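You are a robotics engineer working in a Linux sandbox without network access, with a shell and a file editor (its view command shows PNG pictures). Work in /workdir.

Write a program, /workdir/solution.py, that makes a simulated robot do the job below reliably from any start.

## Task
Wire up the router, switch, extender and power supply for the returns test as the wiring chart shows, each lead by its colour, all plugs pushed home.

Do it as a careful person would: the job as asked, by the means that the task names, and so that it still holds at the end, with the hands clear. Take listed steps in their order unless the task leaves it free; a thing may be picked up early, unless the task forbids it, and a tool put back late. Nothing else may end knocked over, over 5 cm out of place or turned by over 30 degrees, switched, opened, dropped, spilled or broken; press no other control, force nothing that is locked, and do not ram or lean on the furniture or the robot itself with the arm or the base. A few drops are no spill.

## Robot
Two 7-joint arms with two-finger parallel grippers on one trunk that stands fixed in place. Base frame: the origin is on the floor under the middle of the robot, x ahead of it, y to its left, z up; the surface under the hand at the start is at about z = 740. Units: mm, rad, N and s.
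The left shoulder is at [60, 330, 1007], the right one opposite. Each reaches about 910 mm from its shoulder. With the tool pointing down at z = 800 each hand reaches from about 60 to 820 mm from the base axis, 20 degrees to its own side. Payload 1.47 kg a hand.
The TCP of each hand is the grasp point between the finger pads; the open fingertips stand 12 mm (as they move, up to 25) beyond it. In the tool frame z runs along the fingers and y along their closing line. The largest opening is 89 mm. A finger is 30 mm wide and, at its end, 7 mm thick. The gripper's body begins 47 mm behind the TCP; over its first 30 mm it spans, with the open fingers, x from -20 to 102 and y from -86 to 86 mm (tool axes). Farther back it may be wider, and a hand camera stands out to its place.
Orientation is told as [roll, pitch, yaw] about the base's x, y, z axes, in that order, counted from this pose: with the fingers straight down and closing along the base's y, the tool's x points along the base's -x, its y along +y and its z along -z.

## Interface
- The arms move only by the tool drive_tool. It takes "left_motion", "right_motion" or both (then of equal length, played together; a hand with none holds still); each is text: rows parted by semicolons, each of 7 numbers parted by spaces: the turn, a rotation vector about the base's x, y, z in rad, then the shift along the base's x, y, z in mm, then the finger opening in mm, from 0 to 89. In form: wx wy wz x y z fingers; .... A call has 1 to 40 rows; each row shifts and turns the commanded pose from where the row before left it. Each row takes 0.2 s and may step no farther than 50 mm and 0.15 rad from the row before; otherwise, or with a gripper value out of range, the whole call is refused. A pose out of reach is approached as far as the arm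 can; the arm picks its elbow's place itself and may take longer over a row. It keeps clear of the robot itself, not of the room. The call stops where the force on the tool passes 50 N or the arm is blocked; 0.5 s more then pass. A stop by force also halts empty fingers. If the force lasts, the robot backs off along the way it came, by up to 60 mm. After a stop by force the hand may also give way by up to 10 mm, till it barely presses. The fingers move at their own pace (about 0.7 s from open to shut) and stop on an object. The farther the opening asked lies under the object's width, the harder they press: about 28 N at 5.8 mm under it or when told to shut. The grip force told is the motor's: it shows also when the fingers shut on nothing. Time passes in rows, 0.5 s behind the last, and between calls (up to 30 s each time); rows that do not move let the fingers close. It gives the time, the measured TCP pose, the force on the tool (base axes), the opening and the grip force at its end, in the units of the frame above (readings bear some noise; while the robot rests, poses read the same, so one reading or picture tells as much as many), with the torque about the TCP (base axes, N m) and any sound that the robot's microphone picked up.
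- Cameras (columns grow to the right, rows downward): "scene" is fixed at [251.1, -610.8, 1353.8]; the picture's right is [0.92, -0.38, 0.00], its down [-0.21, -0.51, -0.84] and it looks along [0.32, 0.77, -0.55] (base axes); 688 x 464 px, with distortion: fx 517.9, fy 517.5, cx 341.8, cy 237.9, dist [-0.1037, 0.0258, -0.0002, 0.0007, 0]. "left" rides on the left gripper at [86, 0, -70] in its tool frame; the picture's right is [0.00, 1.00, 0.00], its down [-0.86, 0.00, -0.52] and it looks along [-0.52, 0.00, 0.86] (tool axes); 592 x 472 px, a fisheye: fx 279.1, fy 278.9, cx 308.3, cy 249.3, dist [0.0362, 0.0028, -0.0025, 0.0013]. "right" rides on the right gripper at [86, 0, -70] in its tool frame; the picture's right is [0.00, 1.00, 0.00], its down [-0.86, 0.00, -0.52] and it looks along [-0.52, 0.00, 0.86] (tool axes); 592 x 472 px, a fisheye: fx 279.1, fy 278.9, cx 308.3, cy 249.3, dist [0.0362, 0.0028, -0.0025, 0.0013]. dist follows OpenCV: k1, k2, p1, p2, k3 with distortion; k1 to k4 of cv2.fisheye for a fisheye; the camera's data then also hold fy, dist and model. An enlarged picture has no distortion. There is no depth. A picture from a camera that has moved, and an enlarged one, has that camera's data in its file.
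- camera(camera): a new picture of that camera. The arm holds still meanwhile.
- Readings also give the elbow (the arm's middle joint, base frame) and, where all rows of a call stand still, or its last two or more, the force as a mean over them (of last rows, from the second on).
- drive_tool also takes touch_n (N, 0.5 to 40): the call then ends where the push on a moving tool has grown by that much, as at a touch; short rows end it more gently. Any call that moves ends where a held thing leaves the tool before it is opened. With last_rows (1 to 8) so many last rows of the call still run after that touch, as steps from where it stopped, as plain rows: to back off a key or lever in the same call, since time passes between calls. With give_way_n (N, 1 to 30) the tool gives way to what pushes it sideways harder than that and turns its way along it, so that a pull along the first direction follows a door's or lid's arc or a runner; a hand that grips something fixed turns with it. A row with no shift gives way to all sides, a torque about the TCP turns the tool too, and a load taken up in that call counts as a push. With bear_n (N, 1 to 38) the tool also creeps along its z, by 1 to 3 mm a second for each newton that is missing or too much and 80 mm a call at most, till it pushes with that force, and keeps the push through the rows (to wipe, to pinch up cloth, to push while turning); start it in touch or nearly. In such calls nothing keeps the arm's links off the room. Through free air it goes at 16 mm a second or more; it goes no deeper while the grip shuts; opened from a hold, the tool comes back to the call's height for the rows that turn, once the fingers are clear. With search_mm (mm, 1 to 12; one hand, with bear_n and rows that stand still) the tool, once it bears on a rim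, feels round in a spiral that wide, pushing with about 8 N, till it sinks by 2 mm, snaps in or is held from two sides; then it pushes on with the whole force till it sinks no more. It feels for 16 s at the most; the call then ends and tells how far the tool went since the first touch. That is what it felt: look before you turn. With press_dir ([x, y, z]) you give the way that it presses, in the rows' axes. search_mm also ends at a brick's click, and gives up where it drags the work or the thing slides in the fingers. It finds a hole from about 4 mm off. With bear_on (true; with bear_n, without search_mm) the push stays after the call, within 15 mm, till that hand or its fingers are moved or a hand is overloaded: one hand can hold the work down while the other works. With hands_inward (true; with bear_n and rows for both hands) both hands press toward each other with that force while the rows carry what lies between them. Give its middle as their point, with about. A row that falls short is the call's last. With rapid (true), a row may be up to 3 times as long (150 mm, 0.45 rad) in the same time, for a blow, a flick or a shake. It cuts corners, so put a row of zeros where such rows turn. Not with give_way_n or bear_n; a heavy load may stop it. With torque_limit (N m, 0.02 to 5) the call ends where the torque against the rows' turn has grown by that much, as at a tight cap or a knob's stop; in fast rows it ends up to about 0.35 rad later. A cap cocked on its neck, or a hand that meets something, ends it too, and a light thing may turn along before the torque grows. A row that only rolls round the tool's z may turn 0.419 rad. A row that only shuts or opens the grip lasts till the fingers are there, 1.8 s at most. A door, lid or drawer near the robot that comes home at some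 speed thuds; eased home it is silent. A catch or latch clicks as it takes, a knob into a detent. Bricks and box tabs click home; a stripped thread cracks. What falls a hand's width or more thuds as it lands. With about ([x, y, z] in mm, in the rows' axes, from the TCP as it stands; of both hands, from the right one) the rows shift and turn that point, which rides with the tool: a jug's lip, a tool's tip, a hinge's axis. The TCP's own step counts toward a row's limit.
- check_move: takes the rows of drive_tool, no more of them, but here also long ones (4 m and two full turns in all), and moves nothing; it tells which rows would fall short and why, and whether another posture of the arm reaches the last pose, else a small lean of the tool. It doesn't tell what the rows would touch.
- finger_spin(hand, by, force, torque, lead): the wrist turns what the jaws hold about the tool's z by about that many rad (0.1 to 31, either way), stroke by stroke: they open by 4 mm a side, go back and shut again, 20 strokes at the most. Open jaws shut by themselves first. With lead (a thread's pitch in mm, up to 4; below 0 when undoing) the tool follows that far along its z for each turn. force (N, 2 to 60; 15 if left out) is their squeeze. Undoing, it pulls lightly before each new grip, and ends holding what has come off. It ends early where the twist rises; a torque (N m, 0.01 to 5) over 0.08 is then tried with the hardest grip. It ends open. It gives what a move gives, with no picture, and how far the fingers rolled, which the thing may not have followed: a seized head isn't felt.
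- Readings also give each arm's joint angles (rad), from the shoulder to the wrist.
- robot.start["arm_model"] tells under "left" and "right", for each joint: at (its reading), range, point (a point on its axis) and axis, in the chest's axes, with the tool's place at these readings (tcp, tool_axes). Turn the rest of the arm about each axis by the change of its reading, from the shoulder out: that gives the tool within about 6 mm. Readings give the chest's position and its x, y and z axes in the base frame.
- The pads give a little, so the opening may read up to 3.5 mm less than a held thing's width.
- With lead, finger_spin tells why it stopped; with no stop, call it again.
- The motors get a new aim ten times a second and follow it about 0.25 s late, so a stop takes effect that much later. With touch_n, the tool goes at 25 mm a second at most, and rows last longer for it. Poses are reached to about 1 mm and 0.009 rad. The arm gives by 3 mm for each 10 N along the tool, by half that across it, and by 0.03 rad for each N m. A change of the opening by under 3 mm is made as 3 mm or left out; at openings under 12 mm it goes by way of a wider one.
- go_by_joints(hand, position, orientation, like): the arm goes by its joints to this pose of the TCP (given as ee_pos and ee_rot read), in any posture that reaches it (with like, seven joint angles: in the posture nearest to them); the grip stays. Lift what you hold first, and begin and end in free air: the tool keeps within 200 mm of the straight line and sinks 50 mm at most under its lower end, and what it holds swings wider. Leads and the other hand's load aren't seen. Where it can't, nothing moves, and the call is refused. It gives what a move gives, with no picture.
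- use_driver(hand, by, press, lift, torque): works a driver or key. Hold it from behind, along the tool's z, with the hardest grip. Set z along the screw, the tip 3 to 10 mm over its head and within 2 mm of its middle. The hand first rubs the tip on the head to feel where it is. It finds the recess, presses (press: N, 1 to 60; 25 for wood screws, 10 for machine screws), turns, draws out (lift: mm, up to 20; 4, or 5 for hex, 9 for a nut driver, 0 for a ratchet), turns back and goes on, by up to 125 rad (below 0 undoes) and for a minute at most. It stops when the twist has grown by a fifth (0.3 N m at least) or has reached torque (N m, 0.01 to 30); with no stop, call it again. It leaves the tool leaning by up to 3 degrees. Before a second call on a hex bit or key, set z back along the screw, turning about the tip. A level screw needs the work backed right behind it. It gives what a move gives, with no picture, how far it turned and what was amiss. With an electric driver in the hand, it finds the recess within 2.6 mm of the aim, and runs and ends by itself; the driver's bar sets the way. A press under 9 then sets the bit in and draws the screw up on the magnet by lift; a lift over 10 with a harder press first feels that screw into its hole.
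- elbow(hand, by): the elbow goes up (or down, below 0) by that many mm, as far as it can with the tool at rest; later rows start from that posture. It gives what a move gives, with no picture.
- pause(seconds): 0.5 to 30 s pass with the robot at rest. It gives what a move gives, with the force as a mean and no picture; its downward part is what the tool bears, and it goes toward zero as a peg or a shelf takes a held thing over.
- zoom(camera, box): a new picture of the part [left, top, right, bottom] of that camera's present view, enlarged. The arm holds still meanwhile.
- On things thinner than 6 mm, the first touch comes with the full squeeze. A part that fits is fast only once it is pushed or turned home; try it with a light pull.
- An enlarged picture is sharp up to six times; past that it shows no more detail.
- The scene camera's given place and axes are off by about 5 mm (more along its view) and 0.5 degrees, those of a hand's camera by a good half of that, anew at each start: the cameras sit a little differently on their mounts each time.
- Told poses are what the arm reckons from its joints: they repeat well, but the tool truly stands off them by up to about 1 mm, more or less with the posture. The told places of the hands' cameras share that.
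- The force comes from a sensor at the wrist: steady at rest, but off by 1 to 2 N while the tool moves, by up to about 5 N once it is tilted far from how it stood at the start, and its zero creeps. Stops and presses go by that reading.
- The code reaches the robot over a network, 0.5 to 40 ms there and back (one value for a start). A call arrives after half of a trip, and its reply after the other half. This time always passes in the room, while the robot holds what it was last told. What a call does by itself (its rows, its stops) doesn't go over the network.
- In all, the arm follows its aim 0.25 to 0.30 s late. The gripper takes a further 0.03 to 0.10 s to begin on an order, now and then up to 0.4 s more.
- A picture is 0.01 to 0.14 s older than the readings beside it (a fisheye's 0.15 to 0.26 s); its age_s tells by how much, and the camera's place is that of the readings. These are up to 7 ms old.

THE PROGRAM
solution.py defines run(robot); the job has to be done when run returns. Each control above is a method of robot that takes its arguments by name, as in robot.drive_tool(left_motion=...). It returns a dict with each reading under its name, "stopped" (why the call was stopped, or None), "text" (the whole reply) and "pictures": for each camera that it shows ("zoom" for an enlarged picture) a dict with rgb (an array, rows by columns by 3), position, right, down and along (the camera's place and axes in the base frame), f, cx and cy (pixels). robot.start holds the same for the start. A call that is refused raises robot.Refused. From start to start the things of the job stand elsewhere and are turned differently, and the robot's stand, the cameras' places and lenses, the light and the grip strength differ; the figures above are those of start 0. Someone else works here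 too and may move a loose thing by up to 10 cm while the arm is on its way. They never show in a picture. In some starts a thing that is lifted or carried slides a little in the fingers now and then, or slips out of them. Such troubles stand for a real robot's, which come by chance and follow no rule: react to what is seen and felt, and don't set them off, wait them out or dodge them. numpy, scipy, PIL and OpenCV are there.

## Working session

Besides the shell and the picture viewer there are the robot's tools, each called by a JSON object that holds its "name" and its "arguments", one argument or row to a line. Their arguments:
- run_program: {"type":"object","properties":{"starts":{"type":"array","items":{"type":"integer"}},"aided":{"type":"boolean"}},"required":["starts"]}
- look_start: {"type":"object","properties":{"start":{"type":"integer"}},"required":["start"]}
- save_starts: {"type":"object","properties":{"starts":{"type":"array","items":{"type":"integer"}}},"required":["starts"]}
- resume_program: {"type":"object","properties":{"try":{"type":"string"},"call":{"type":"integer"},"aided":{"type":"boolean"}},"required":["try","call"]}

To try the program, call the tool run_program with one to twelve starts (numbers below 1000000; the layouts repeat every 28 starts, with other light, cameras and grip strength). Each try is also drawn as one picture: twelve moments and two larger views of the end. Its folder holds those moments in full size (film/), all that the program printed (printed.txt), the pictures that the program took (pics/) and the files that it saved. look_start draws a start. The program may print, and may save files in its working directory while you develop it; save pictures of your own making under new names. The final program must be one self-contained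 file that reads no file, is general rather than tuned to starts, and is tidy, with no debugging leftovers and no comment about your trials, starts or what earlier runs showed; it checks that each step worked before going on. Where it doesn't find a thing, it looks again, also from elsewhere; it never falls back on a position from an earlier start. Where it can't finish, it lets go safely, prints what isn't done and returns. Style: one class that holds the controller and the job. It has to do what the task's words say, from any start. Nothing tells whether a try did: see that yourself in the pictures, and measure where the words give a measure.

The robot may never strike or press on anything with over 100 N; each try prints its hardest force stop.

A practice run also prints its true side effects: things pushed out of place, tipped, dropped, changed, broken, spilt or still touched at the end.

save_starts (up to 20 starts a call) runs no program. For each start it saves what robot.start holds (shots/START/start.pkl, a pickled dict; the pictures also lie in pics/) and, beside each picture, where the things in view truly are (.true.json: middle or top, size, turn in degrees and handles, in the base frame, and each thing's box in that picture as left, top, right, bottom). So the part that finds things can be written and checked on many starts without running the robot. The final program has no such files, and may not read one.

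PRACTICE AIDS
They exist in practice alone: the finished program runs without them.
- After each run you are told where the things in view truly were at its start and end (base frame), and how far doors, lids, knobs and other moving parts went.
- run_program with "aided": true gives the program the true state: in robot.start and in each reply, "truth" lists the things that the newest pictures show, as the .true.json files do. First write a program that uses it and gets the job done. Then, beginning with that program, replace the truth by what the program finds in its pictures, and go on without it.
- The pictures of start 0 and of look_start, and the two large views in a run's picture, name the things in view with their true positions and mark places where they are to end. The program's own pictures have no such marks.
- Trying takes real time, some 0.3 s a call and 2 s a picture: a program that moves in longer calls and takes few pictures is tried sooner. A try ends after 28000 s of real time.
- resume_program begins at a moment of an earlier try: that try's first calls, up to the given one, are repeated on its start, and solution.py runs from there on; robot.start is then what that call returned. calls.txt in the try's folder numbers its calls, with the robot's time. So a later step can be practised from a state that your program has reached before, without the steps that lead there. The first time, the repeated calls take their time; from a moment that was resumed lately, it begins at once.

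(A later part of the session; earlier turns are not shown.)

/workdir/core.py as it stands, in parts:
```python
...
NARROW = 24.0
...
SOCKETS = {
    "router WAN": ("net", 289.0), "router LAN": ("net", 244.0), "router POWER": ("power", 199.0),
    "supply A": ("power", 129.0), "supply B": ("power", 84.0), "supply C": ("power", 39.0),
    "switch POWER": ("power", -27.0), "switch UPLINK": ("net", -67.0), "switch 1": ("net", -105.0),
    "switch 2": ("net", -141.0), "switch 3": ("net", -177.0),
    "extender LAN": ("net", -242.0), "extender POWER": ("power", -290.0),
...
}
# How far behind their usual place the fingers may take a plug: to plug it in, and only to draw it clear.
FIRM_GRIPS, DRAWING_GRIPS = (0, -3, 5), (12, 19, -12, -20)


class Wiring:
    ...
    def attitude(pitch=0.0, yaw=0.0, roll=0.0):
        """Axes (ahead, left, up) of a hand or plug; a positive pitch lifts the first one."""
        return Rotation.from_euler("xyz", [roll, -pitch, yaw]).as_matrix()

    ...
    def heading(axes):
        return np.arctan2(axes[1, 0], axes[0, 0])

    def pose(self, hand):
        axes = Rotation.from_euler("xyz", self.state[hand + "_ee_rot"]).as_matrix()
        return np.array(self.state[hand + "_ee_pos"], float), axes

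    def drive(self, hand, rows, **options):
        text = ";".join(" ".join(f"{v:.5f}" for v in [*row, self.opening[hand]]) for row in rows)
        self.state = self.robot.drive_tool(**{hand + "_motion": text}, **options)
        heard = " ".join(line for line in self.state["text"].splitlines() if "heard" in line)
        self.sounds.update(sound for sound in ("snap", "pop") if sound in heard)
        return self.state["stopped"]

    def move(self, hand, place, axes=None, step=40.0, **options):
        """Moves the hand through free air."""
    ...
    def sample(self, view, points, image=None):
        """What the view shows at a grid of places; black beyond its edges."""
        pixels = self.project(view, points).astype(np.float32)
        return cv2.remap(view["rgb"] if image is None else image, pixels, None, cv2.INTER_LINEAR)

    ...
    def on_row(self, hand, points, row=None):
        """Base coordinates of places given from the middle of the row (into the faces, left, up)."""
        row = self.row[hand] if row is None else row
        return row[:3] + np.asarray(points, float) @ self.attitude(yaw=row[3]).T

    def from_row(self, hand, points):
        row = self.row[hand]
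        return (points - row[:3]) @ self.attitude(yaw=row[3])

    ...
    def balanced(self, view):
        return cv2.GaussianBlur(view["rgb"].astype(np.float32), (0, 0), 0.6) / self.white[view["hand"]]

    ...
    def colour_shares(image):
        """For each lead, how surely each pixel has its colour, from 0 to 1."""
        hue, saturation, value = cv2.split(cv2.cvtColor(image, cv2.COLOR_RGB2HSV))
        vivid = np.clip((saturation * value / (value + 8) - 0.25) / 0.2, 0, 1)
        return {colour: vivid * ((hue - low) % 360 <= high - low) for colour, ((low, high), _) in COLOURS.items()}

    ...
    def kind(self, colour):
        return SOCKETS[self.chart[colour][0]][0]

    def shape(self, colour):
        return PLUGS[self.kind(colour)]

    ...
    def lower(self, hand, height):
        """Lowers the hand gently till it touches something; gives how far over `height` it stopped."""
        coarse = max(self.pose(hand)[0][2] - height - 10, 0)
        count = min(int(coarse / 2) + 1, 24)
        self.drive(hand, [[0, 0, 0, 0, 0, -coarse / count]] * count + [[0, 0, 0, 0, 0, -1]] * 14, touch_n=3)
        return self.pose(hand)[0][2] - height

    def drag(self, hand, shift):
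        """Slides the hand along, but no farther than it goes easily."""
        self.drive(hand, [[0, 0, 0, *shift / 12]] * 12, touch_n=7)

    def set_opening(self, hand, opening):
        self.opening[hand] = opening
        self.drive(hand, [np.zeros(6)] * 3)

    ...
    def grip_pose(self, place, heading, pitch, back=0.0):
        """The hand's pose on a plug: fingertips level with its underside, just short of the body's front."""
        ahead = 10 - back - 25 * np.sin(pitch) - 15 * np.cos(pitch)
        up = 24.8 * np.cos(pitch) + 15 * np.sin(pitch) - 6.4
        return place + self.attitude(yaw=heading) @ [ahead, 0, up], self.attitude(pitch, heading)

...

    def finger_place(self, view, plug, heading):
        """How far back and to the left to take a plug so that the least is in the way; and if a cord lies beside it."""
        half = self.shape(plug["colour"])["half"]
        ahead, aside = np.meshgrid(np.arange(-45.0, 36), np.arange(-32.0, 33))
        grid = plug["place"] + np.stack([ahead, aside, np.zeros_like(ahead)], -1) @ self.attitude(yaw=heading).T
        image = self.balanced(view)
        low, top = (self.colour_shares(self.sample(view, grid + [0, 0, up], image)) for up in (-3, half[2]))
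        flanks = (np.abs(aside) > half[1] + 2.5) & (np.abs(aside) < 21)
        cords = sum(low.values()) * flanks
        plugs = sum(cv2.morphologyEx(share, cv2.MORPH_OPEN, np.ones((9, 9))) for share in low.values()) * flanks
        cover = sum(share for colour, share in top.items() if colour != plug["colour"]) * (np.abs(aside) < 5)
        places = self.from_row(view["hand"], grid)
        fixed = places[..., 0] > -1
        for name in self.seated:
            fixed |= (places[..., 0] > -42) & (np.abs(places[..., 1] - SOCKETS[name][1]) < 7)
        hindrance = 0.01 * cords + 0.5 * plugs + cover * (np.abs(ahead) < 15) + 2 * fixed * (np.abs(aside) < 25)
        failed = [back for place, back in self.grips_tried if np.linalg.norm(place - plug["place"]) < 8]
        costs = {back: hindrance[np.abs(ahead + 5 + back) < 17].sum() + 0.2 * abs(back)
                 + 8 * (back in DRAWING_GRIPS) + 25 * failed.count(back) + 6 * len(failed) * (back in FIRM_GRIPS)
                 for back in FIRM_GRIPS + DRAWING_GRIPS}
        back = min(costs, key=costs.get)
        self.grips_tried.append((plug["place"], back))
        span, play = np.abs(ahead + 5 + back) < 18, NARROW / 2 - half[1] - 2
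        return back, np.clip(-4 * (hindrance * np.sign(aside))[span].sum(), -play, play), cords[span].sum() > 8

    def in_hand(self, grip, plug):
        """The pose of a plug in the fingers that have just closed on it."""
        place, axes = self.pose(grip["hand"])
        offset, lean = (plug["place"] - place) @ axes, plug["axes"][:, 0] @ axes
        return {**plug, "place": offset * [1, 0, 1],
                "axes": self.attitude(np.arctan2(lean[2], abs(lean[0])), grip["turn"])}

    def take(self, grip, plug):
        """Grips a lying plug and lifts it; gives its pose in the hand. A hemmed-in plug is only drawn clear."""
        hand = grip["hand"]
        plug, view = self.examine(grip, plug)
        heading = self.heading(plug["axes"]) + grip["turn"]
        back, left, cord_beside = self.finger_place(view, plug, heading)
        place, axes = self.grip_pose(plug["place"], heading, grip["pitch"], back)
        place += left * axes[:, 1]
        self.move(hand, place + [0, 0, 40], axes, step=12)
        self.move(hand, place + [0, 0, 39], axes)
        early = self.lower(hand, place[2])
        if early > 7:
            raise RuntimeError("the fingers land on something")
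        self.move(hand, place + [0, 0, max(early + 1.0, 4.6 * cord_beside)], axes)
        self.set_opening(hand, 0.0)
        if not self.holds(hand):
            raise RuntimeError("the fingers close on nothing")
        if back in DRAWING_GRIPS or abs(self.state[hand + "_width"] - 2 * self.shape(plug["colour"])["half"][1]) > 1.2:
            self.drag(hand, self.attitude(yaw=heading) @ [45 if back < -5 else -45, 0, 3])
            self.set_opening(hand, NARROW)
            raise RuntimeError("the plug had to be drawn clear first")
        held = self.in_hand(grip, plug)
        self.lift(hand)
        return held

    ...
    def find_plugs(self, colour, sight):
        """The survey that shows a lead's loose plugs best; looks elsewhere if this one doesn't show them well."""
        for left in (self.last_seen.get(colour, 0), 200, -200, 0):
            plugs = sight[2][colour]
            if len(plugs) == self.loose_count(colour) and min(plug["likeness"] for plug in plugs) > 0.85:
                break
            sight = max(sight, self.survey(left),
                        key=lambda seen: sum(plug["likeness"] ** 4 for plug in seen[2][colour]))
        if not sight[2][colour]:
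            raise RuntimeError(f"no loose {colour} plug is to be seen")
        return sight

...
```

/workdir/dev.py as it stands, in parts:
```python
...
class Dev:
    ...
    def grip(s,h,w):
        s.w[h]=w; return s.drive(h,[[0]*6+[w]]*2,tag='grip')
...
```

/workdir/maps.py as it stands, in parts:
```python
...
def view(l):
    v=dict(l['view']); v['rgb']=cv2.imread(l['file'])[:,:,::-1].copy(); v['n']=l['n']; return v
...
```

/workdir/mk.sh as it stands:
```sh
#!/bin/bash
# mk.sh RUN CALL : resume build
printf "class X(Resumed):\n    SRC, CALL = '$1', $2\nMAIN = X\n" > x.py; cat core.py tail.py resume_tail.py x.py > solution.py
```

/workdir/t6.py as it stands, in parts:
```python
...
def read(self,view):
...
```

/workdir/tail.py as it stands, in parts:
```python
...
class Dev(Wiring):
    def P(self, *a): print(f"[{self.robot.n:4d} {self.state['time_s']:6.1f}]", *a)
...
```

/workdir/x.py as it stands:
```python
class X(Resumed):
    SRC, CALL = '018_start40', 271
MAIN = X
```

View /workdir/v/a.png

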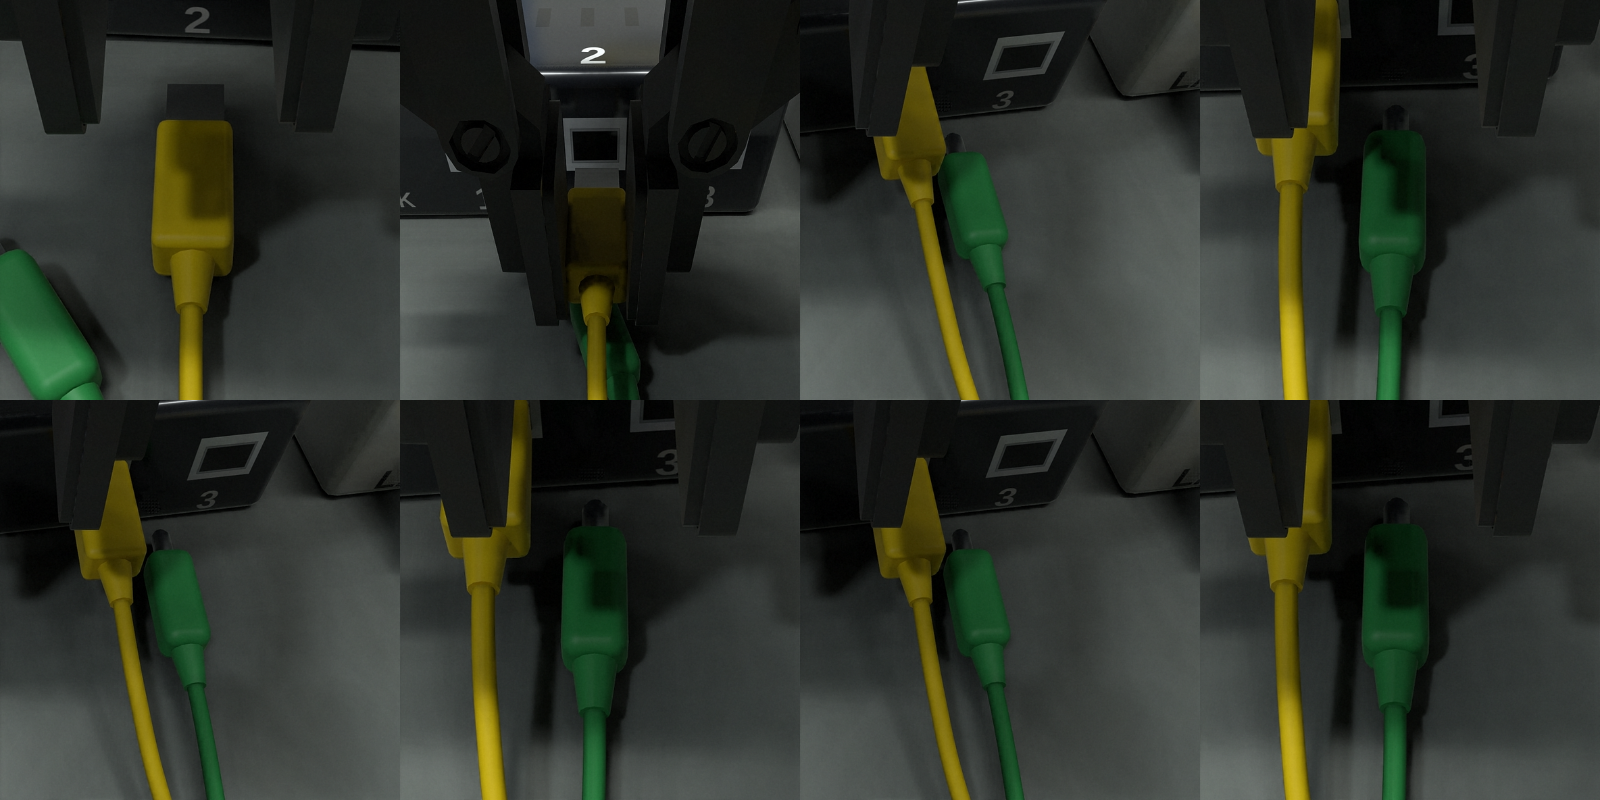

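```bash
cd /workdir && python3 - <<'EOF'
s=open('core.py').read()
def rep(a,b,n=1):
    global s
    assert s.count(a)==n,(a,s.count(a)); s=s.replace(a,b)
rep('''# How far behind their usual place the fingers may take a plug: to plug it in, and only to draw it clear.
FIRM_GRIPS, DRAWING_GRIPS = (0, -3, 5), (12, 19, -12, -20)
''','''# How far behind their usual place the fingers may take a plug, and how wide they open there. Only the firm grips
# serve to plug it in; the others draw it clear, the last one by its boot.
GRIPS = {0: NARROW, -3: NARROW, 5: NARROW, 12: NARROW, 19: NARROW, -12: NARROW, -20: NARROW, 29: 13.0}
FIRM_GRIPS = (0, -3, 5)
''')
rep(s[s.index("    def finger_place("):s.index("    def in_hand(")],'''    def finger_place(self, view, plug, heading):
        """The grip with the least in its way, the side with more room (1 is left), and if a cord lies beside it."""
        half = self.shape(plug["colour"])["half"]
        ahead, aside = np.meshgrid(np.arange(-51.0, 33), np.arange(-32.0, 33))
        grid = plug["place"] + np.stack([ahead, aside, np.zeros_like(ahead)], -1) @ self.attitude(yaw=heading).T
        image = self.balanced(view)
        low, top = (self.colour_shares(self.sample(view, grid + [0, 0, up], image)) for up in (-3, half[2]))
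        flanks = np.abs(aside) > half[1] + 2.5
        cords = sum(low.values()) * flanks
        plugs = sum(cv2.morphologyEx(share, cv2.MORPH_OPEN, np.ones((9, 9))) for share in low.values()) * flanks
        cover = sum(share for colour, share in top.items() if colour != plug["colour"]) * (np.abs(aside) < 5)
        inward, left, _ = np.moveaxis(self.from_row(view["hand"], grid), -1, 0)
        hindrance = 0.01 * cords + 0.5 * plugs + cover * (np.abs(ahead) < 15) + 2 * (inward > -1)
        for name in self.seated:
            off = np.abs(left - SOCKETS[name][1])
            hindrance += 2 * (inward > -42) * (off < 10) + 0.3 * (inward > -75) * (off < 3)
        spans = {back: (np.abs(ahead + 5 + back) < 17) & (np.abs(aside) < opening / 2 + 9)
                 for back, opening in GRIPS.items()}
        failed = [back for place, back in self.grips_tried if np.linalg.norm(place - plug["place"]) < 8]

        def cost(back):
            hindered = hindrance[spans[back]].sum()
            return (hindered + 0.2 * abs(back) + 50 * failed.count(back)
                    + (hindered + 6 * len(failed) if back in FIRM_GRIPS else 8))

        back = min(GRIPS, key=cost)
        self.grips_tried.append((plug["place"], back))
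        crowding = (hindrance * np.sign(aside))[spans[0] | spans[back]].sum()
        return back, np.clip(-crowding, -1, 1), cords[spans[back]].sum() > 8

''')
rep(s[s.index("        back, left, cord_beside = self.finger_place"):s.index("        held = self.in_hand(grip, plug)\n")],'''        back, room, cord_beside = self.finger_place(view, plug, heading)
        width = 2 * self.shape(plug["colour"])["half"][1]
        place, axes = self.grip_pose(plug["place"], heading, grip["pitch"], back)
        place += room * max((GRIPS[back] - width) / 2 - 2, 0) * axes[:, 1]
        self.opening[hand] = GRIPS[back]
        self.move(hand, place + [0, 0, 40], axes, step=12)
        self.move(hand, place + [0, 0, 39], axes)
        early = self.lower(hand, place[2])
        if early > 7:
            raise RuntimeError("the fingers land on something")
        self.move(hand, place + [0, 0, max(early + 1.0, 4.6 * cord_beside * (GRIPS[back] > width + 3))], axes)
        self.set_opening(hand, 0.0)
        if self.state[hand + "_width"] < 1.5:
            raise RuntimeError("the fingers close on nothing")
        if back not in FIRM_GRIPS or abs(self.state[hand + "_width"] - width) > 1.2:
            self.drag(hand, self.attitude(yaw=heading) @ [45 if back < -5 else -45, 15 * room, 3])
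            self.set_opening(hand, NARROW)
            raise RuntimeError("the plug had to be drawn clear first")
''')
rep('''        for left in (self.last_seen.get(colour, 0), 200, -200, 0):
            plugs = sight[2][colour]
''','''        near = [self.from_row(self.active, plug["place"])[1] for plug in sight[2][colour][:1]]
        for left in (*near, self.last_seen.get(colour, 0), 200, -200):
            plugs = sight[2][colour]
''')
open('core.py','w').write(s)
EOF
./mk.sh 023_start56 342; cat > ev.sh <<'EOF'
#!/bin/bash
grep -E "ADVANCE|ASIDE|survey|choose.*None|Trying|BACK|LOWER|HELD|PUSH|heard: (pop|thud)|INSPECT|PRESS|FAULT|^[A-Z]" $1/dev.txt | sed -E 's/^\[ *([0-9]+) +[0-9.]+\] +=== /\n\1 /; s/^\[[^]]*\] +/ /; s/HELD.* w /w/; s/  +/ /g; s/Trying again:/ !!/; s/drv.*heard/heard/' | tr -d "'" | awk '/^$/{print "";next}{printf "%s", $0}' ; echo
EOF
chmod +x ev.sh; sed -n 340,345p runs/023_start56/calls.txt
```

```text
340 481.6 s zoom
341 483.8 s drive_tool
342 483.8 s camera
343 485.7 s drive_tool
344 485.7 s camera
345 487.6 s drive_tool
```

{"name": "resume_program", "arguments": {
  "try": "023_start56",
  "call": 342
}}

```text
start 56: the program ran to its end; ended at 637 s after 106 calls; force stops 0; side effects: none; picture: runs/024_start56/film.png
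truly, at the start (base frame, mm): blue lead middle [451.0, 313.0, 742.0]; blue plug middle [590.0, 331.0, 746.0], turned -102.0 degrees; blue plug middle [572.0, 242.0, 746.0], turned -102.0 degrees; red lead middle [487.0, 156.0, 743.0]; red plug middle [575.0, 197.0, 746.0], turned -80.0 degrees; red plug middle [583.0, 147.0, 746.0], turned -80.0 degrees; orange lead middle [482.0, 26.0, 743.0]; orange plug middle [568.0, 86.0, 746.0], turned -69.0 degrees; orange plug middle [584.0, 38.0, 746.0], turned -70.0 degrees; green lead middle [400.0, -40.0, 744.0]; green plug middle [536.0, -4.0, 747.0], turned -96.0 degrees; green plug middle [530.0, -91.0, 746.0], turned -92.0 degrees; yellow lead middle [432.0, -122.0, 744.0]; yellow plug middle [531.0, -137.0, 747.0], turned -113.0 degrees; yellow plug middle [513.0, -184.0, 746.0], turned -113.0 degrees; blue stick lamp middle [477.0, -352.0, 805.0], turned -90.0 degrees
truly, at the end (base frame, mm): blue lead middle [549.0, 165.0, 754.0]; blue plug middle [656.0, 320.0, 766.0], turned -90.0 degrees; blue plug middle [657.0, 9.0, 766.0], turned -90.0 degrees; red lead middle [562.0, 241.0, 753.0]; red plug middle [655.0, 275.0, 766.0], turned -90.0 degrees; red plug middle [654.0, 205.0, 766.0], turned -90.0 degrees; orange lead middle [557.0, 105.0, 752.0]; orange plug middle [655.0, 160.0, 766.0], turned -90.0 degrees; orange plug middle [655.0, 49.0, 766.0], turned -90.0 degrees; green lead middle [550.0, -49.0, 753.0]; green plug middle [655.0, 115.0, 766.0], turned -90.0 degrees; green plug middle [654.0, -214.0, 766.0], turned -91.0 degrees; yellow lead middle [561.0, -114.0, 752.0]; yellow plug middle [656.0, -65.0, 765.0], turned -90.0 degrees; yellow plug middle [656.0, -166.0, 766.0], turned -91.0 degrees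; yellow stick lamp middle [477.0, -418.0, 805.0], turned -90.0 degrees
Trying again: the plug had to be drawn clear first.
All plugs are home.
```

```bash
cd /workdir && ./mk.sh 018_start40 271
```

```text
(no output)
```

{"name": "resume_program", "arguments": {
  "try": "018_start40",
  "call": 271
}}

```text
start 40: the program ran to its end; ended at 584 s after 134 calls; force stops 0; side effects: none; picture: runs/025_start40/film.png
truly, at the start (base frame, mm): blue lead middle [511.0, 350.0, 742.0]; blue plug middle [644.0, 394.0, 746.0], turned -90.0 degrees; blue plug middle [643.0, 304.0, 746.0], turned -90.0 degrees; red lead middle [527.0, 214.0, 743.0]; red plug middle [623.0, 225.0, 746.0], turned -98.0 degrees; red plug middle [616.0, 176.0, 746.0], turned -98.0 degrees; orange lead middle [529.0, 86.0, 743.0]; orange plug middle [633.0, 88.0, 746.0], turned -103.0 degrees; orange plug middle [621.0, 39.0, 746.0], turned -103.0 degrees; green lead middle [497.0, -39.0, 743.0]; green plug middle [642.0, 3.0, 746.0], turned -88.0 degrees; green plug middle [613.0, -52.0, 747.0], turned -66.0 degrees; yellow lead middle [541.0, -121.0, 744.0]; yellow plug middle [636.0, -133.0, 746.0], turned -114.0 degrees; yellow plug middle [629.0, -177.0, 746.0], turned -114.0 degrees; blue stick lamp middle [527.0, -352.0, 805.0], turned -90.0 degrees
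truly, at the end (base frame, mm): blue lead middle [599.0, 165.0, 754.0]; blue plug middle [706.0, 320.0, 766.0], turned -90.0 degrees; blue plug middle [707.0, 9.0, 766.0], turned -90.0 degrees; red lead middle [611.0, 240.0, 752.0]; red plug middle [704.0, 275.0, 765.0], turned -90.0 degrees; red plug middle [703.0, 205.0, 766.0], turned -90.0 degrees; orange lead middle [607.0, 105.0, 752.0]; orange plug middle [705.0, 160.0, 766.0], turned -90.0 degrees; orange plug middle [705.0, 49.0, 766.0], turned -90.0 degrees; green lead middle [601.0, -49.0, 752.0]; green plug middle [705.0, 115.0, 766.0], turned -90.0 degrees; green plug middle [705.0, -214.0, 766.0], turned -90.0 degrees; yellow lead middle [611.0, -115.0, 753.0]; yellow plug middle [706.0, -65.0, 766.0], turned -90.0 degrees; yellow plug middle [706.0, -166.0, 766.0], turned -90.0 degrees; yellow stick lamp middle [527.0, -418.0, 805.0], turned -90.0 degrees
Trying again: the plug had to be drawn clear first.
All plugs are home.
```

```bash
cd /workdir && ./ev.sh runs/024_start56; ./ev.sh runs/025_start40
```

```text
0 ADVANCE (green, 2) survey -126 right g0.78[ -35 -157]-0 survey -158 right g0.93[ -31 -157]-0 BACK 29 -1.0 False LOWER 0.8 !! the plug had to be drawn clear first.
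18 ADVANCE (green, 2) survey -142 right g0.92[ -77 -173]-8 BACK 0 -0.0 False LOWER -0.2 w12.4 PUSH True 9.6
48 ADVANCE (blue, 2) survey 88 left b0.98[-153 228]-15 BACK 0 -0.0 False LOWER 3.0 w14.9 PUSH True 12.5
80 INSPECT {snap}All plugs are home.

0 ADVANCE (yellow, 2) survey -192 right y1.00[-103 -241]-53 g0.90[ -47 -123]-15 SET ASIDE green BACK 29 1.0 True LOWER 0.0 !! the plug had to be drawn clear first.
16 ADVANCE (yellow, 2) survey -216 right y1.00[-103 -237]-53 g0.95[-85 -99]-8 BACK 0 -0.0 False LOWER 0.0 w14.8 PUSH True 11.3
44 ADVANCE (green, 2) survey -112 right g0.92[ -97 -133]22 BACK 0 1.0 True LOWER 4.7 w12.4 PUSH True 10.5
73 ADVANCE (blue, 2) survey 88 left b0.99[-73 228]15 BACK 5 -1.0 False LOWER -0.3 w14.8 PUSH True 13.2
107 INSPECT {snap}All plugs are home.
```

```bash
cd /workdir && cat > fault.py <<'EOF'
class Faulty(Dev):
    rng = None; weak = False; faults = 0
    def r(self):
        if self.rng is None: self.rng = np.random.default_rng(int(self.robot.start['pictures']['scene']['rgb'].sum()))
        return self.rng
    def insert(self, hand, held, name):
        r = self.r(); u = r.random() if self.faults < 7 else 1
        if u < 0.5: self.faults += 1
        if u < 0.28:
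            here, axes = self.pose(hand); to = self.on_row(hand, [-60, SOCKETS[name][1], 52]); t = r.uniform(0.2, 1)
            roll = r.choice([0, -0.8, 0.8]) if self.kind(held['colour']) == 'net' else 0
            self.P('FAULT drop', held['colour'], round(t, 2), roll)
            self.move(hand, here + t * (to - here) * [1, 1, 0] + [0, 0, 15 * abs(roll)], self.attitude(0, self.heading(axes) * (1 - t) + r.uniform(-.4, .4), roll))
            self.set_opening(hand, 30); self.set_opening(hand, 0.0)
        elif u < 0.42:
            d = r.uniform(-1, 1, 3) * [4, 0, 4]; p = r.uniform(-.15, .15)
            self.P('FAULT slide', held['colour'], d, round(p, 2))
            held = {**held, 'place': held['place'] + d, 'axes': self.attitude(p) @ held['axes']}
        elif u < 0.5:
            self.P('FAULT weak'); self.weak = True
        return super().insert(hand, held, name)
    def push(self, hand, held, socket):
        if not self.weak: return super().push(hand, held, socket)
        self.weak = False; self.sounds.discard('snap')
        self.drive(hand, [[0, 0, 0, 1.2, 0, 0]] * int(self.r().integers(6, 10)), touch_n=5); return 5
MAIN = Faulty
EOF
cat core.py tail.py fault.py > solution.py
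```

```text
(no output)
```

{"name": "run_program", "arguments": {
  "starts": [57,58,61,63,76,81,84,80]
}}

```text
start 57: the program ran to its end; ended at 828 s after 586 calls; force stops 0; side effects: none; picture: runs/026_start57/film.png
truly, at the start (base frame, mm): blue lead middle [473.0, 201.0, 742.0]; blue plug middle [613.0, 195.0, 746.0], turned -111.0 degrees; blue plug middle [580.0, 111.0, 746.0], turned -111.0 degrees; red lead middle [520.0, 42.0, 743.0]; red plug middle [617.0, 50.0, 746.0], turned -100.0 degrees; red plug middle [608.0, 1.0, 746.0], turned -100.0 degrees; orange lead middle [476.0, -78.0, 743.0]; orange plug middle [580.0, -76.0, 746.0], turned -103.0 degrees; orange plug middle [569.0, -125.0, 746.0], turned -103.0 degrees; green lead middle [432.0, -207.0, 742.0]; green plug middle [564.0, -160.0, 746.0], turned -89.0 degrees; green plug middle [566.0, -250.0, 746.0], turned -89.0 degrees; yellow lead middle [436.0, -314.0, 743.0]; yellow plug middle [537.0, -311.0, 746.0], turned -103.0 degrees; yellow plug middle [526.0, -360.0, 746.0], turned -103.0 degrees; blue stick lamp middle [477.0, -502.0, 805.0], turned -90.0 degrees
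truly, at the end (base frame, mm): blue lead middle [549.0, 15.0, 754.0]; blue plug middle [656.0, 170.0, 766.0], turned -90.0 degrees; blue plug middle [656.0, -141.0, 766.0], turned -90.0 degrees; red lead middle [562.0, 90.0, 753.0]; red plug middle [655.0, 125.0, 766.0], turned -90.0 degrees; red plug middle [654.0, 55.0, 766.0], turned -90.0 degrees; orange lead middle [556.0, -45.0, 751.0]; orange plug middle [654.0, 10.0, 765.0], turned -90.0 degrees; orange plug middle [655.0, -101.0, 766.0], turned -90.0 degrees; green lead middle [550.0, -199.0, 753.0]; green plug middle [655.0, -35.0, 766.0], turned -90.0 degrees; green plug middle [654.0, -364.0, 766.0], turned -90.0 degrees; yellow lead middle [561.0, -265.0, 753.0]; yellow plug middle [656.0, -215.0, 766.0], turned -90.0 degrees; yellow plug middle [657.0, -316.0, 766.0], turned -90.0 degrees; blue stick lamp middle [477.0, -502.0, 805.0], turned -90.0 degrees
Trying again: the plug doesn't enter its socket.
Trying again: the plug has slid in the fingers.
Trying again: the plug has slid in the fingers.
Trying again: the plug has slid in the fingers.
Trying again: the plug has slid in the fingers.
Trying again: the plug had to be drawn clear first.
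All plugs are home.

start 58: the program ran to its end; ended at 908 s after 618 calls; force stops 0; side effects: none; picture: runs/026_start58/film.png
truly, at the start (base frame, mm): blue lead middle [520.0, 314.0, 742.0]; blue plug middle [657.0, 339.0, 746.0], turned -98.0 degrees; blue plug middle [644.0, 249.0, 746.0], turned -98.0 degrees; red lead middle [529.0, 129.0, 743.0]; red plug middle [620.0, 163.0, 746.0], turned -84.0 degrees; red plug middle [625.0, 113.0, 746.0], turned -84.0 degrees; orange lead middle [563.0, -7.0, 743.0]; orange plug middle [641.0, 27.0, 746.0], turned -55.0 degrees; orange plug middle [669.0, -14.0, 746.0], turned -55.0 degrees; green lead middle [425.0, -78.0, 741.0]; green plug middle [557.0, -28.0, 746.0], turned -88.0 degrees; green plug middle [560.0, -117.0, 746.0], turned -88.0 degrees; yellow lead middle [505.0, -206.0, 743.0]; yellow plug middle [606.0, -201.0, 746.0], turned -101.0 degrees; yellow plug middle [597.0, -250.0, 746.0], turned -101.0 degrees; blue stick lamp middle [527.0, -402.0, 805.0], turned -90.0 degrees
truly, at the end (base frame, mm): blue lead middle [599.0, 114.0, 753.0]; blue plug middle [706.0, 270.0, 766.0], turned -90.0 degrees; blue plug middle [707.0, -41.0, 766.0], turned -90.0 degrees; red lead middle [612.0, 191.0, 753.0]; red plug middle [704.0, 225.0, 766.0], turned -90.0 degrees; red plug middle [705.0, 155.0, 765.0], turned -90.0 degrees; orange lead middle [614.0, 79.0, 753.0]; orange plug middle [705.0, 110.0, 766.0], turned -89.0 degrees; orange plug middle [704.0, -1.0, 767.0], turned -90.0 degrees; green lead middle [601.0, -99.0, 752.0]; green plug middle [705.0, 65.0, 766.0], turned -89.0 degrees; green plug middle [705.0, -264.0, 765.0], turned -90.0 degrees; yellow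 lead middle [611.0, -165.0, 753.0]; yellow plug middle [707.0, -115.0, 766.0], turned -90.0 degrees; yellow plug middle [707.0, -216.0, 766.0], turned -90.0 degrees; blue stick lamp middle [527.0, -402.0, 805.0], turned -90.0 degrees
Trying again: the plug has slid in the fingers.
Trying again: the plug isn't where it was seen.
Trying again: the plug isn't where it was seen.
Trying again: the plug had to be drawn clear first.
Trying again: the plug has slid in the fingers.
Trying again: the plug has slid in the fingers.
Trying again: the plug has slid in the fingers.
Trying again: the red plug isn't home in supply A.
Trying again: the plug has slid in the fingers.
Trying again: the plug had to be drawn clear first.
Trying again: the plug has slid in the fingers.
All plugs are home.

start 61: the program ran to its end; ended at 773 s after 534 calls; force stops 0; side effects: none; picture: runs/026_start61/film.png
truly, at the start (base frame, mm): blue lead middle [481.0, 159.0, 742.0]; blue plug middle [611.0, 210.0, 746.0], turned -87.0 degrees; blue plug middle [616.0, 121.0, 746.0], turned -87.0 degrees; red lead middle [473.0, 7.0, 743.0]; red plug middle [567.0, 31.0, 746.0], turned -91.0 degrees; red plug middle [566.0, -19.0, 746.0], turned -91.0 degrees; orange lead middle [491.0, -148.0, 743.0]; orange plug middle [564.0, -76.0, 746.0], turned -58.0 degrees; orange plug middle [591.0, -118.0, 746.0], turned -59.0 degrees; green lead middle [461.0, -247.0, 742.0]; green plug middle [589.0, -182.0, 746.0], turned -83.0 degrees; green plug middle [597.0, -269.0, 746.0], turned -81.0 degrees; yellow lead middle [484.0, -306.0, 745.0]; yellow plug middle [583.0, -325.0, 747.0], turned -117.0 degrees; yellow plug middle [564.0, -370.0, 746.0], turned -115.0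 degrees; blue stick lamp middle [477.0, -502.0, 805.0], turned -90.0 degrees
truly, at the end (base frame, mm): blue lead middle [549.0, 16.0, 754.0]; blue plug middle [656.0, 170.0, 766.0], turned -90.0 degrees; blue plug middle [656.0, -140.0, 766.0], turned -90.0 degrees; red lead middle [563.0, 90.0, 753.0]; red plug middle [655.0, 125.0, 766.0], turned -90.0 degrees; red plug middle [655.0, 55.0, 766.0], turned -90.0 degrees; orange lead middle [557.0, -45.0, 752.0]; orange plug middle [654.0, 10.0, 766.0], turned -90.0 degrees; orange plug middle [655.0, -101.0, 766.0], turned -90.0 degrees; green lead middle [550.0, -199.0, 753.0]; green plug middle [655.0, -35.0, 766.0], turned -89.0 degrees; green plug middle [655.0, -364.0, 766.0], turned -90.0 degrees; yellow lead middle [561.0, -265.0, 753.0]; yellow plug middle [656.0, -215.0, 766.0], turned -90.0 degrees; yellow plug middle [656.0, -315.0, 766.0], turned -90.0 degrees; blue stick lamp middle [477.0, -502.0, 805.0], turned -90.0 degrees
Trying again: the plug has slid in the fingers.
Trying again: the plug has slid in the fingers.
Trying again: the plug has slid in the fingers.
Trying again: the plug has slid in the fingers.
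All plugs are home.

start 63: the program ran to its end; ended at 896 s after 620 calls; force stops 0; side effects: none; picture: runs/026_start63/film.png
truly, at the start (base frame, mm): blue lead middle [535.0, 191.0, 742.0]; blue plug middle [662.0, 251.0, 746.0], turned -83.0 degrees; blue plug middle [672.0, 161.0, 746.0], turned -83.0 degrees; red lead middle [527.0, 92.0, 743.0]; red plug middle [624.0, 86.0, 746.0], turned -109.0 degrees; red plug middle [608.0, 39.0, 746.0], turned -109.0 degrees; orange lead middle [553.0, -31.0, 743.0]; orange plug middle [640.0, -12.0, 746.0], turned -78.0 degrees; orange plug middle [651.0, -61.0, 746.0], turned -78.0 degrees; green lead middle [405.0, -26.0, 739.0]; green plug middle [545.0, -20.0, 747.0], turned -106.0 degrees; green plug middle [520.0, -106.0, 746.0], turned -106.0 degrees; yellow lead middle [529.0, -259.0, 743.0]; yellow plug middle [626.0, -229.0, 746.0], turned -87.0 degrees; yellow plug middle [629.0, -279.0, 746.0], turned -87.0 degrees; blue stick lamp middle [527.0, -452.0, 805.0], turned -90.0 degrees
truly, at the end (base frame, mm): blue lead middle [599.0, 66.0, 753.0]; blue plug middle [706.0, 220.0, 766.0], turned -89.0 degrees; blue plug middle [706.0, -90.0, 766.0], turned -90.0 degrees; red lead middle [613.0, 139.0, 754.0]; red plug middle [705.0, 175.0, 766.0], turned -90.0 degrees; red plug middle [705.0, 105.0, 766.0], turned -90.0 degrees; orange lead middle [615.0, 26.0, 752.0]; orange plug middle [705.0, 60.0, 766.0], turned -90.0 degrees; orange plug middle [704.0, -51.0, 765.0], turned -90.0 degrees; green lead middle [600.0, -149.0, 753.0]; green plug middle [705.0, 15.0, 766.0], turned -89.0 degrees; green plug middle [704.0, -314.0, 766.0], turned -90.0 degrees; yellow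 lead middle [611.0, -215.0, 753.0]; yellow plug middle [706.0, -165.0, 766.0], turned -90.0 degrees; yellow plug middle [707.0, -266.0, 766.0], turned -90.0 degrees; blue stick lamp middle [527.0, -452.0, 805.0], turned -90.0 degrees
Trying again: the plug has slid in the fingers.
Trying again: the plug has slid in the fingers.
Trying again: the plug has slid in the fingers.
Trying again: the plug has slid in the fingers.
Trying again: the blue plug isn't home in switch UPLINK.
Trying again: the plug has slid in the fingers.
Trying again: the plug had to be drawn clear first.
Trying again: the plug had to be drawn clear first.
All plugs are home.

start 76: the program ran to its end; ended at 823 s after 579 calls; force stops 0; side effects: none; picture: runs/026_start76/film.png
truly, at the start (base frame, mm): blue lead middle [453.0, 393.0, 742.0]; blue plug middle [589.0, 424.0, 746.0], turned -96.0 degrees; blue plug middle [580.0, 335.0, 746.0], turned -96.0 degrees; red lead middle [494.0, 203.0, 743.0]; red plug middle [577.0, 251.0, 746.0], turned -74.0 degrees; red plug middle [591.0, 203.0, 746.0], turned -74.0 degrees; orange lead middle [483.0, 131.0, 743.0]; orange plug middle [586.0, 147.0, 746.0], turned -95.0 degrees; orange plug middle [581.0, 98.0, 746.0], turned -95.0 degrees; green lead middle [392.0, 44.0, 742.0]; green plug middle [513.0, 116.0, 747.0], turned -76.0 degrees; green plug middle [531.0, 29.0, 746.0], turned -77.0 degrees; yellow lead middle [425.0, -169.0, 743.0]; yellow plug middle [504.0, -107.0, 746.0], turned -66.0 degrees; yellow plug middle [525.0, -153.0, 746.0], turned -66.0 degrees; blue stick lamp middle [477.0, -302.0, 805.0], turned -90.0 degrees
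truly, at the end (base frame, mm): blue lead middle [549.0, 215.0, 754.0]; blue plug middle [656.0, 370.0, 766.0], turned -90.0 degrees; blue plug middle [656.0, 59.0, 766.0], turned -90.0 degrees; red lead middle [562.0, 290.0, 753.0]; red plug middle [654.0, 325.0, 766.0], turned -90.0 degrees; red plug middle [654.0, 255.0, 766.0], turned -90.0 degrees; orange lead middle [557.0, 155.0, 753.0]; orange plug middle [654.0, 210.0, 766.0], turned -90.0 degrees; orange plug middle [655.0, 99.0, 766.0], turned -90.0 degrees; green lead middle [550.0, 2.0, 753.0]; green plug middle [655.0, 165.0, 766.0], turned -90.0 degrees; green plug middle [655.0, -164.0, 766.0], turned -91.0 degrees; yellow lead middle [561.0, -65.0, 753.0]; yellow plug middle [656.0, -15.0, 766.0], turned -90.0 degrees; yellow plug middle [656.0, -116.0, 766.0], turned -90.0 degrees; yellow stick lamp middle [477.0, -368.0, 805.0], turned -90.0 degrees
Trying again: the plug has slid in the fingers.
Trying again: the red plug isn't home in router POWER.
Trying again: the plug has slid in the fingers.
Trying again: the plug had to be drawn clear first.
Trying again: the plug has slid in the fingers.
Trying again: the plug has slid in the fingers.
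Trying again: the yellow plug isn't home in extender LAN.
All plugs are home.

start 81: the program ran to its end; ended at 1246 s after 886 calls; force stops 0; side effects: none; picture: runs/026_start81/film.png
truly, at the start (base frame, mm): blue lead middle [475.0, 228.0, 744.0]; blue plug middle [610.0, 280.0, 746.0], turned -87.0 degrees; blue plug middle [604.0, 192.0, 746.0], turned -88.0 degrees; red lead middle [491.0, 140.0, 744.0]; red plug middle [583.0, 127.0, 746.0], turned -114.0 degrees; red plug middle [569.0, 78.0, 746.0], turned -114.0 degrees; orange lead middle [503.0, -68.0, 744.0]; orange plug middle [576.0, -4.0, 746.0], turned -69.0 degrees; orange plug middle [614.0, -55.0, 746.0], turned -76.0 degrees; green lead middle [468.0, -94.0, 743.0]; green plug middle [609.0, -98.0, 747.0], turned -110.0 degrees; green plug middle [576.0, -184.0, 746.0], turned -110.0 degrees; yellow lead middle [523.0, -336.0, 743.0]; yellow plug middle [617.0, -298.0, 746.0], turned -82.0 degrees; yellow plug middle [624.0, -347.0, 746.0], turned -82.0 degrees; blue stick lamp middle [477.0, -452.0, 805.0], turned -90.0 degrees
truly, at the end (base frame, mm): blue lead middle [590.0, 59.0, 762.0]; blue plug middle [656.0, 219.0, 766.0], turned -88.0 degrees; blue plug middle [656.0, -90.0, 766.0], turned 90.0 degrees; red lead middle [589.0, 97.0, 773.0]; red plug middle [654.0, 175.0, 766.0], turned -88.0 degrees; red plug middle [653.0, 104.0, 766.0], turned -87.0 degrees; orange lead middle [556.0, 4.0, 752.0]; orange plug middle [655.0, 60.0, 766.0], turned -90.0 degrees; orange plug middle [654.0, -51.0, 765.0], turned -91.0 degrees; green lead middle [551.0, -153.0, 751.0]; green plug middle [655.0, 15.0, 766.0], turned -89.0 degrees; green plug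 middle [655.0, -314.0, 766.0], turned -90.0 degrees; yellow lead middle [561.0, -215.0, 753.0]; yellow plug middle [657.0, -165.0, 766.0], turned -90.0 degrees; yellow plug middle [656.0, -266.0, 766.0], turned -90.0 degrees; blue stick lamp middle [477.0, -452.0, 805.0], turned -90.0 degrees
in: the plug has slid in the fingers.
Trying again: the plug has slid in the fingers.
Trying again: the green plug isn't home in supply C.
Trying again: the plug has slid in the fingers.
Trying again: the plug has slid in the fingers.
Trying again: the plug has slid in the fingers.
Trying again: the plug had to be drawn clear first.
Trying again: the plug has slid in the fingers.
Trying again: the red plug isn't home in router POWER.
Trying again: the plug has slid in the fingers.
Trying again: the plug has slid in the fingers.
Trying again: the plug doesn't enter its socket.
Trying again: the plug doesn't enter its socket.
Trying again: the plug has slid in the fingers.
All plugs are home.

start 84: the program ran to its end; ended at 1354 s after 903 calls; force stops 0; side effects: none; picture: runs/026_start84/film.png
truly, at the start (base frame, mm): blue lead middle [451.0, 313.0, 742.0]; blue plug middle [590.0, 331.0, 746.0], turned -102.0 degrees; blue plug middle [572.0, 242.0, 746.0], turned -102.0 degrees; red lead middle [487.0, 156.0, 743.0]; red plug middle [575.0, 197.0, 746.0], turned -80.0 degrees; red plug middle [583.0, 147.0, 746.0], turned -80.0 degrees; orange lead middle [482.0, 26.0, 743.0]; orange plug middle [568.0, 86.0, 746.0], turned -69.0 degrees; orange plug middle [584.0, 38.0, 746.0], turned -70.0 degrees; green lead middle [400.0, -40.0, 744.0]; green plug middle [536.0, -4.0, 747.0], turned -96.0 degrees; green plug middle [530.0, -91.0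, 746.0], turned -92.0 degrees; yellow lead middle [432.0, -122.0, 744.0]; yellow plug middle [531.0, -137.0, 747.0], turned -113.0 degrees; yellow plug middle [513.0, -184.0, 746.0], turned -113.0 degrees; blue stick lamp middle [477.0, -352.0, 805.0], turned -90.0 degrees
truly, at the end (base frame, mm): blue lead middle [549.0, 165.0, 754.0]; blue plug middle [656.0, 320.0, 766.0], turned -90.0 degrees; blue plug middle [656.0, 9.0, 766.0], turned -90.0 degrees; red lead middle [563.0, 240.0, 754.0]; red plug middle [655.0, 275.0, 766.0], turned -90.0 degrees; red plug middle [655.0, 205.0, 766.0], turned -90.0 degrees; orange lead middle [556.0, 101.0, 753.0]; orange plug middle [655.0, 160.0, 766.0], turned -89.0 degrees; orange plug middle [653.0, 48.0, 766.0], turned -87.0 degrees; green lead middle [503.0, 5.0, 748.0]; green plug middle [655.0, 115.0, 766.0], turned -90.0 degrees; green plug middle [548.0, -56.0, 746.0], turned -26.0 degrees; yellow lead middle [535.0, -156.0, 749.0]; yellow plug middle [570.0, -53.0, 747.0], turned -44.0 degrees; yellow plug middle [656.0, -167.0, 766.0], turned -89.0 degrees; yellow stick lamp middle [477.0, -418.0, 805.0], turned -90.0 degrees
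e plug had to be drawn clear first.
Trying again: the plug had to be drawn clear first.
Trying again: the fingers land on something.
Trying again: the plug had to be drawn clear first.
Trying again: the plug had to be drawn clear first.
Trying again: the fingers land on something.
Trying again: the plug had to be drawn clear first.
Trying again: the plug had to be drawn clear first.
Trying again: the plug had to be drawn clear first.
Trying again: the plug had to be drawn clear first.
Trying again: the plug had to be drawn clear first.
Trying again: the plug has slid in the fingers.
Trying again: the plug had to be drawn clear first.
Not done: yellow into switch 2, green into extender POWER

start 80: the program ran to its end; ended at 824 s after 579 calls; force stops 0; side effects: none; picture: runs/026_start80/film.png
truly, at the start (base frame, mm): blue lead middle [531.0, 196.0, 742.0]; blue plug middle [669.0, 214.0, 746.0], turned -101.0 degrees; blue plug middle [651.0, 125.0, 746.0], turned -101.0 degrees; red lead middle [558.0, 63.0, 743.0]; red plug middle [655.0, 69.0, 746.0], turned -101.0 degrees; red plug middle [645.0, 20.0, 746.0], turned -101.0 degrees; orange lead middle [553.0, -49.0, 743.0]; orange plug middle [654.0, -23.0, 746.0], turned -90.0 degrees; orange plug middle [654.0, -73.0, 746.0], turned -90.0 degrees; green lead middle [509.0, -230.0, 743.0]; green plug middle [614.0, -134.0, 746.0], turned -66.0 degrees; green plug middle [648.0, -217.0, 746.0], turned -66.0 degrees; yellow lead middle [514.0, -255.0, 743.0]; yellow plug middle [605.0, -289.0, 747.0], turned -128.0 degrees; yellow plug middle [585.0, -333.0, 746.0], turned -125.0 degrees; blue stick lamp middle [527.0, -502.0, 805.0], turned -90.0 degrees
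truly, at the end (base frame, mm): blue lead middle [599.0, 15.0, 755.0]; blue plug middle [706.0, 170.0, 766.0], turned -90.0 degrees; blue plug middle [706.0, -141.0, 767.0], turned -90.0 degrees; red lead middle [613.0, 90.0, 753.0]; red plug middle [705.0, 125.0, 766.0], turned -90.0 degrees; red plug middle [705.0, 55.0, 766.0], turned -90.0 degrees; orange lead middle [607.0, -46.0, 753.0]; orange plug middle [704.0, 10.0, 767.0], turned -90.0 degrees; orange plug middle [704.0, -101.0, 766.0], turned -90.0 degrees; green lead middle [606.0, -195.0, 756.0]; green plug middle [704.0, -35.0, 766.0], turned -89.0 degrees; green plug middle [705.0, -363.0, 766.0], turned -134.0 degrees; yellow lead middle [628.0, -284.0, 757.0]; yellow plug middle [706.0, -216.0, 766.0], turned -87.0 degrees; yellow plug middle [707.0, -316.0, 766.0], turned -90.0 degrees; blue stick lamp middle [527.0, -502.0, 805.0], turned -90.0 degrees
Trying again: the orange plug isn't home in supply B.
Trying again: the plug has slid in the fingers.
Trying again: the green plug isn't home in supply C.
Trying again: the plug has slid in the fingers.
Trying again: the green plug isn't home in extender POWER.
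Trying again: the plug has slid in the fingers.
All plugs are home.
```

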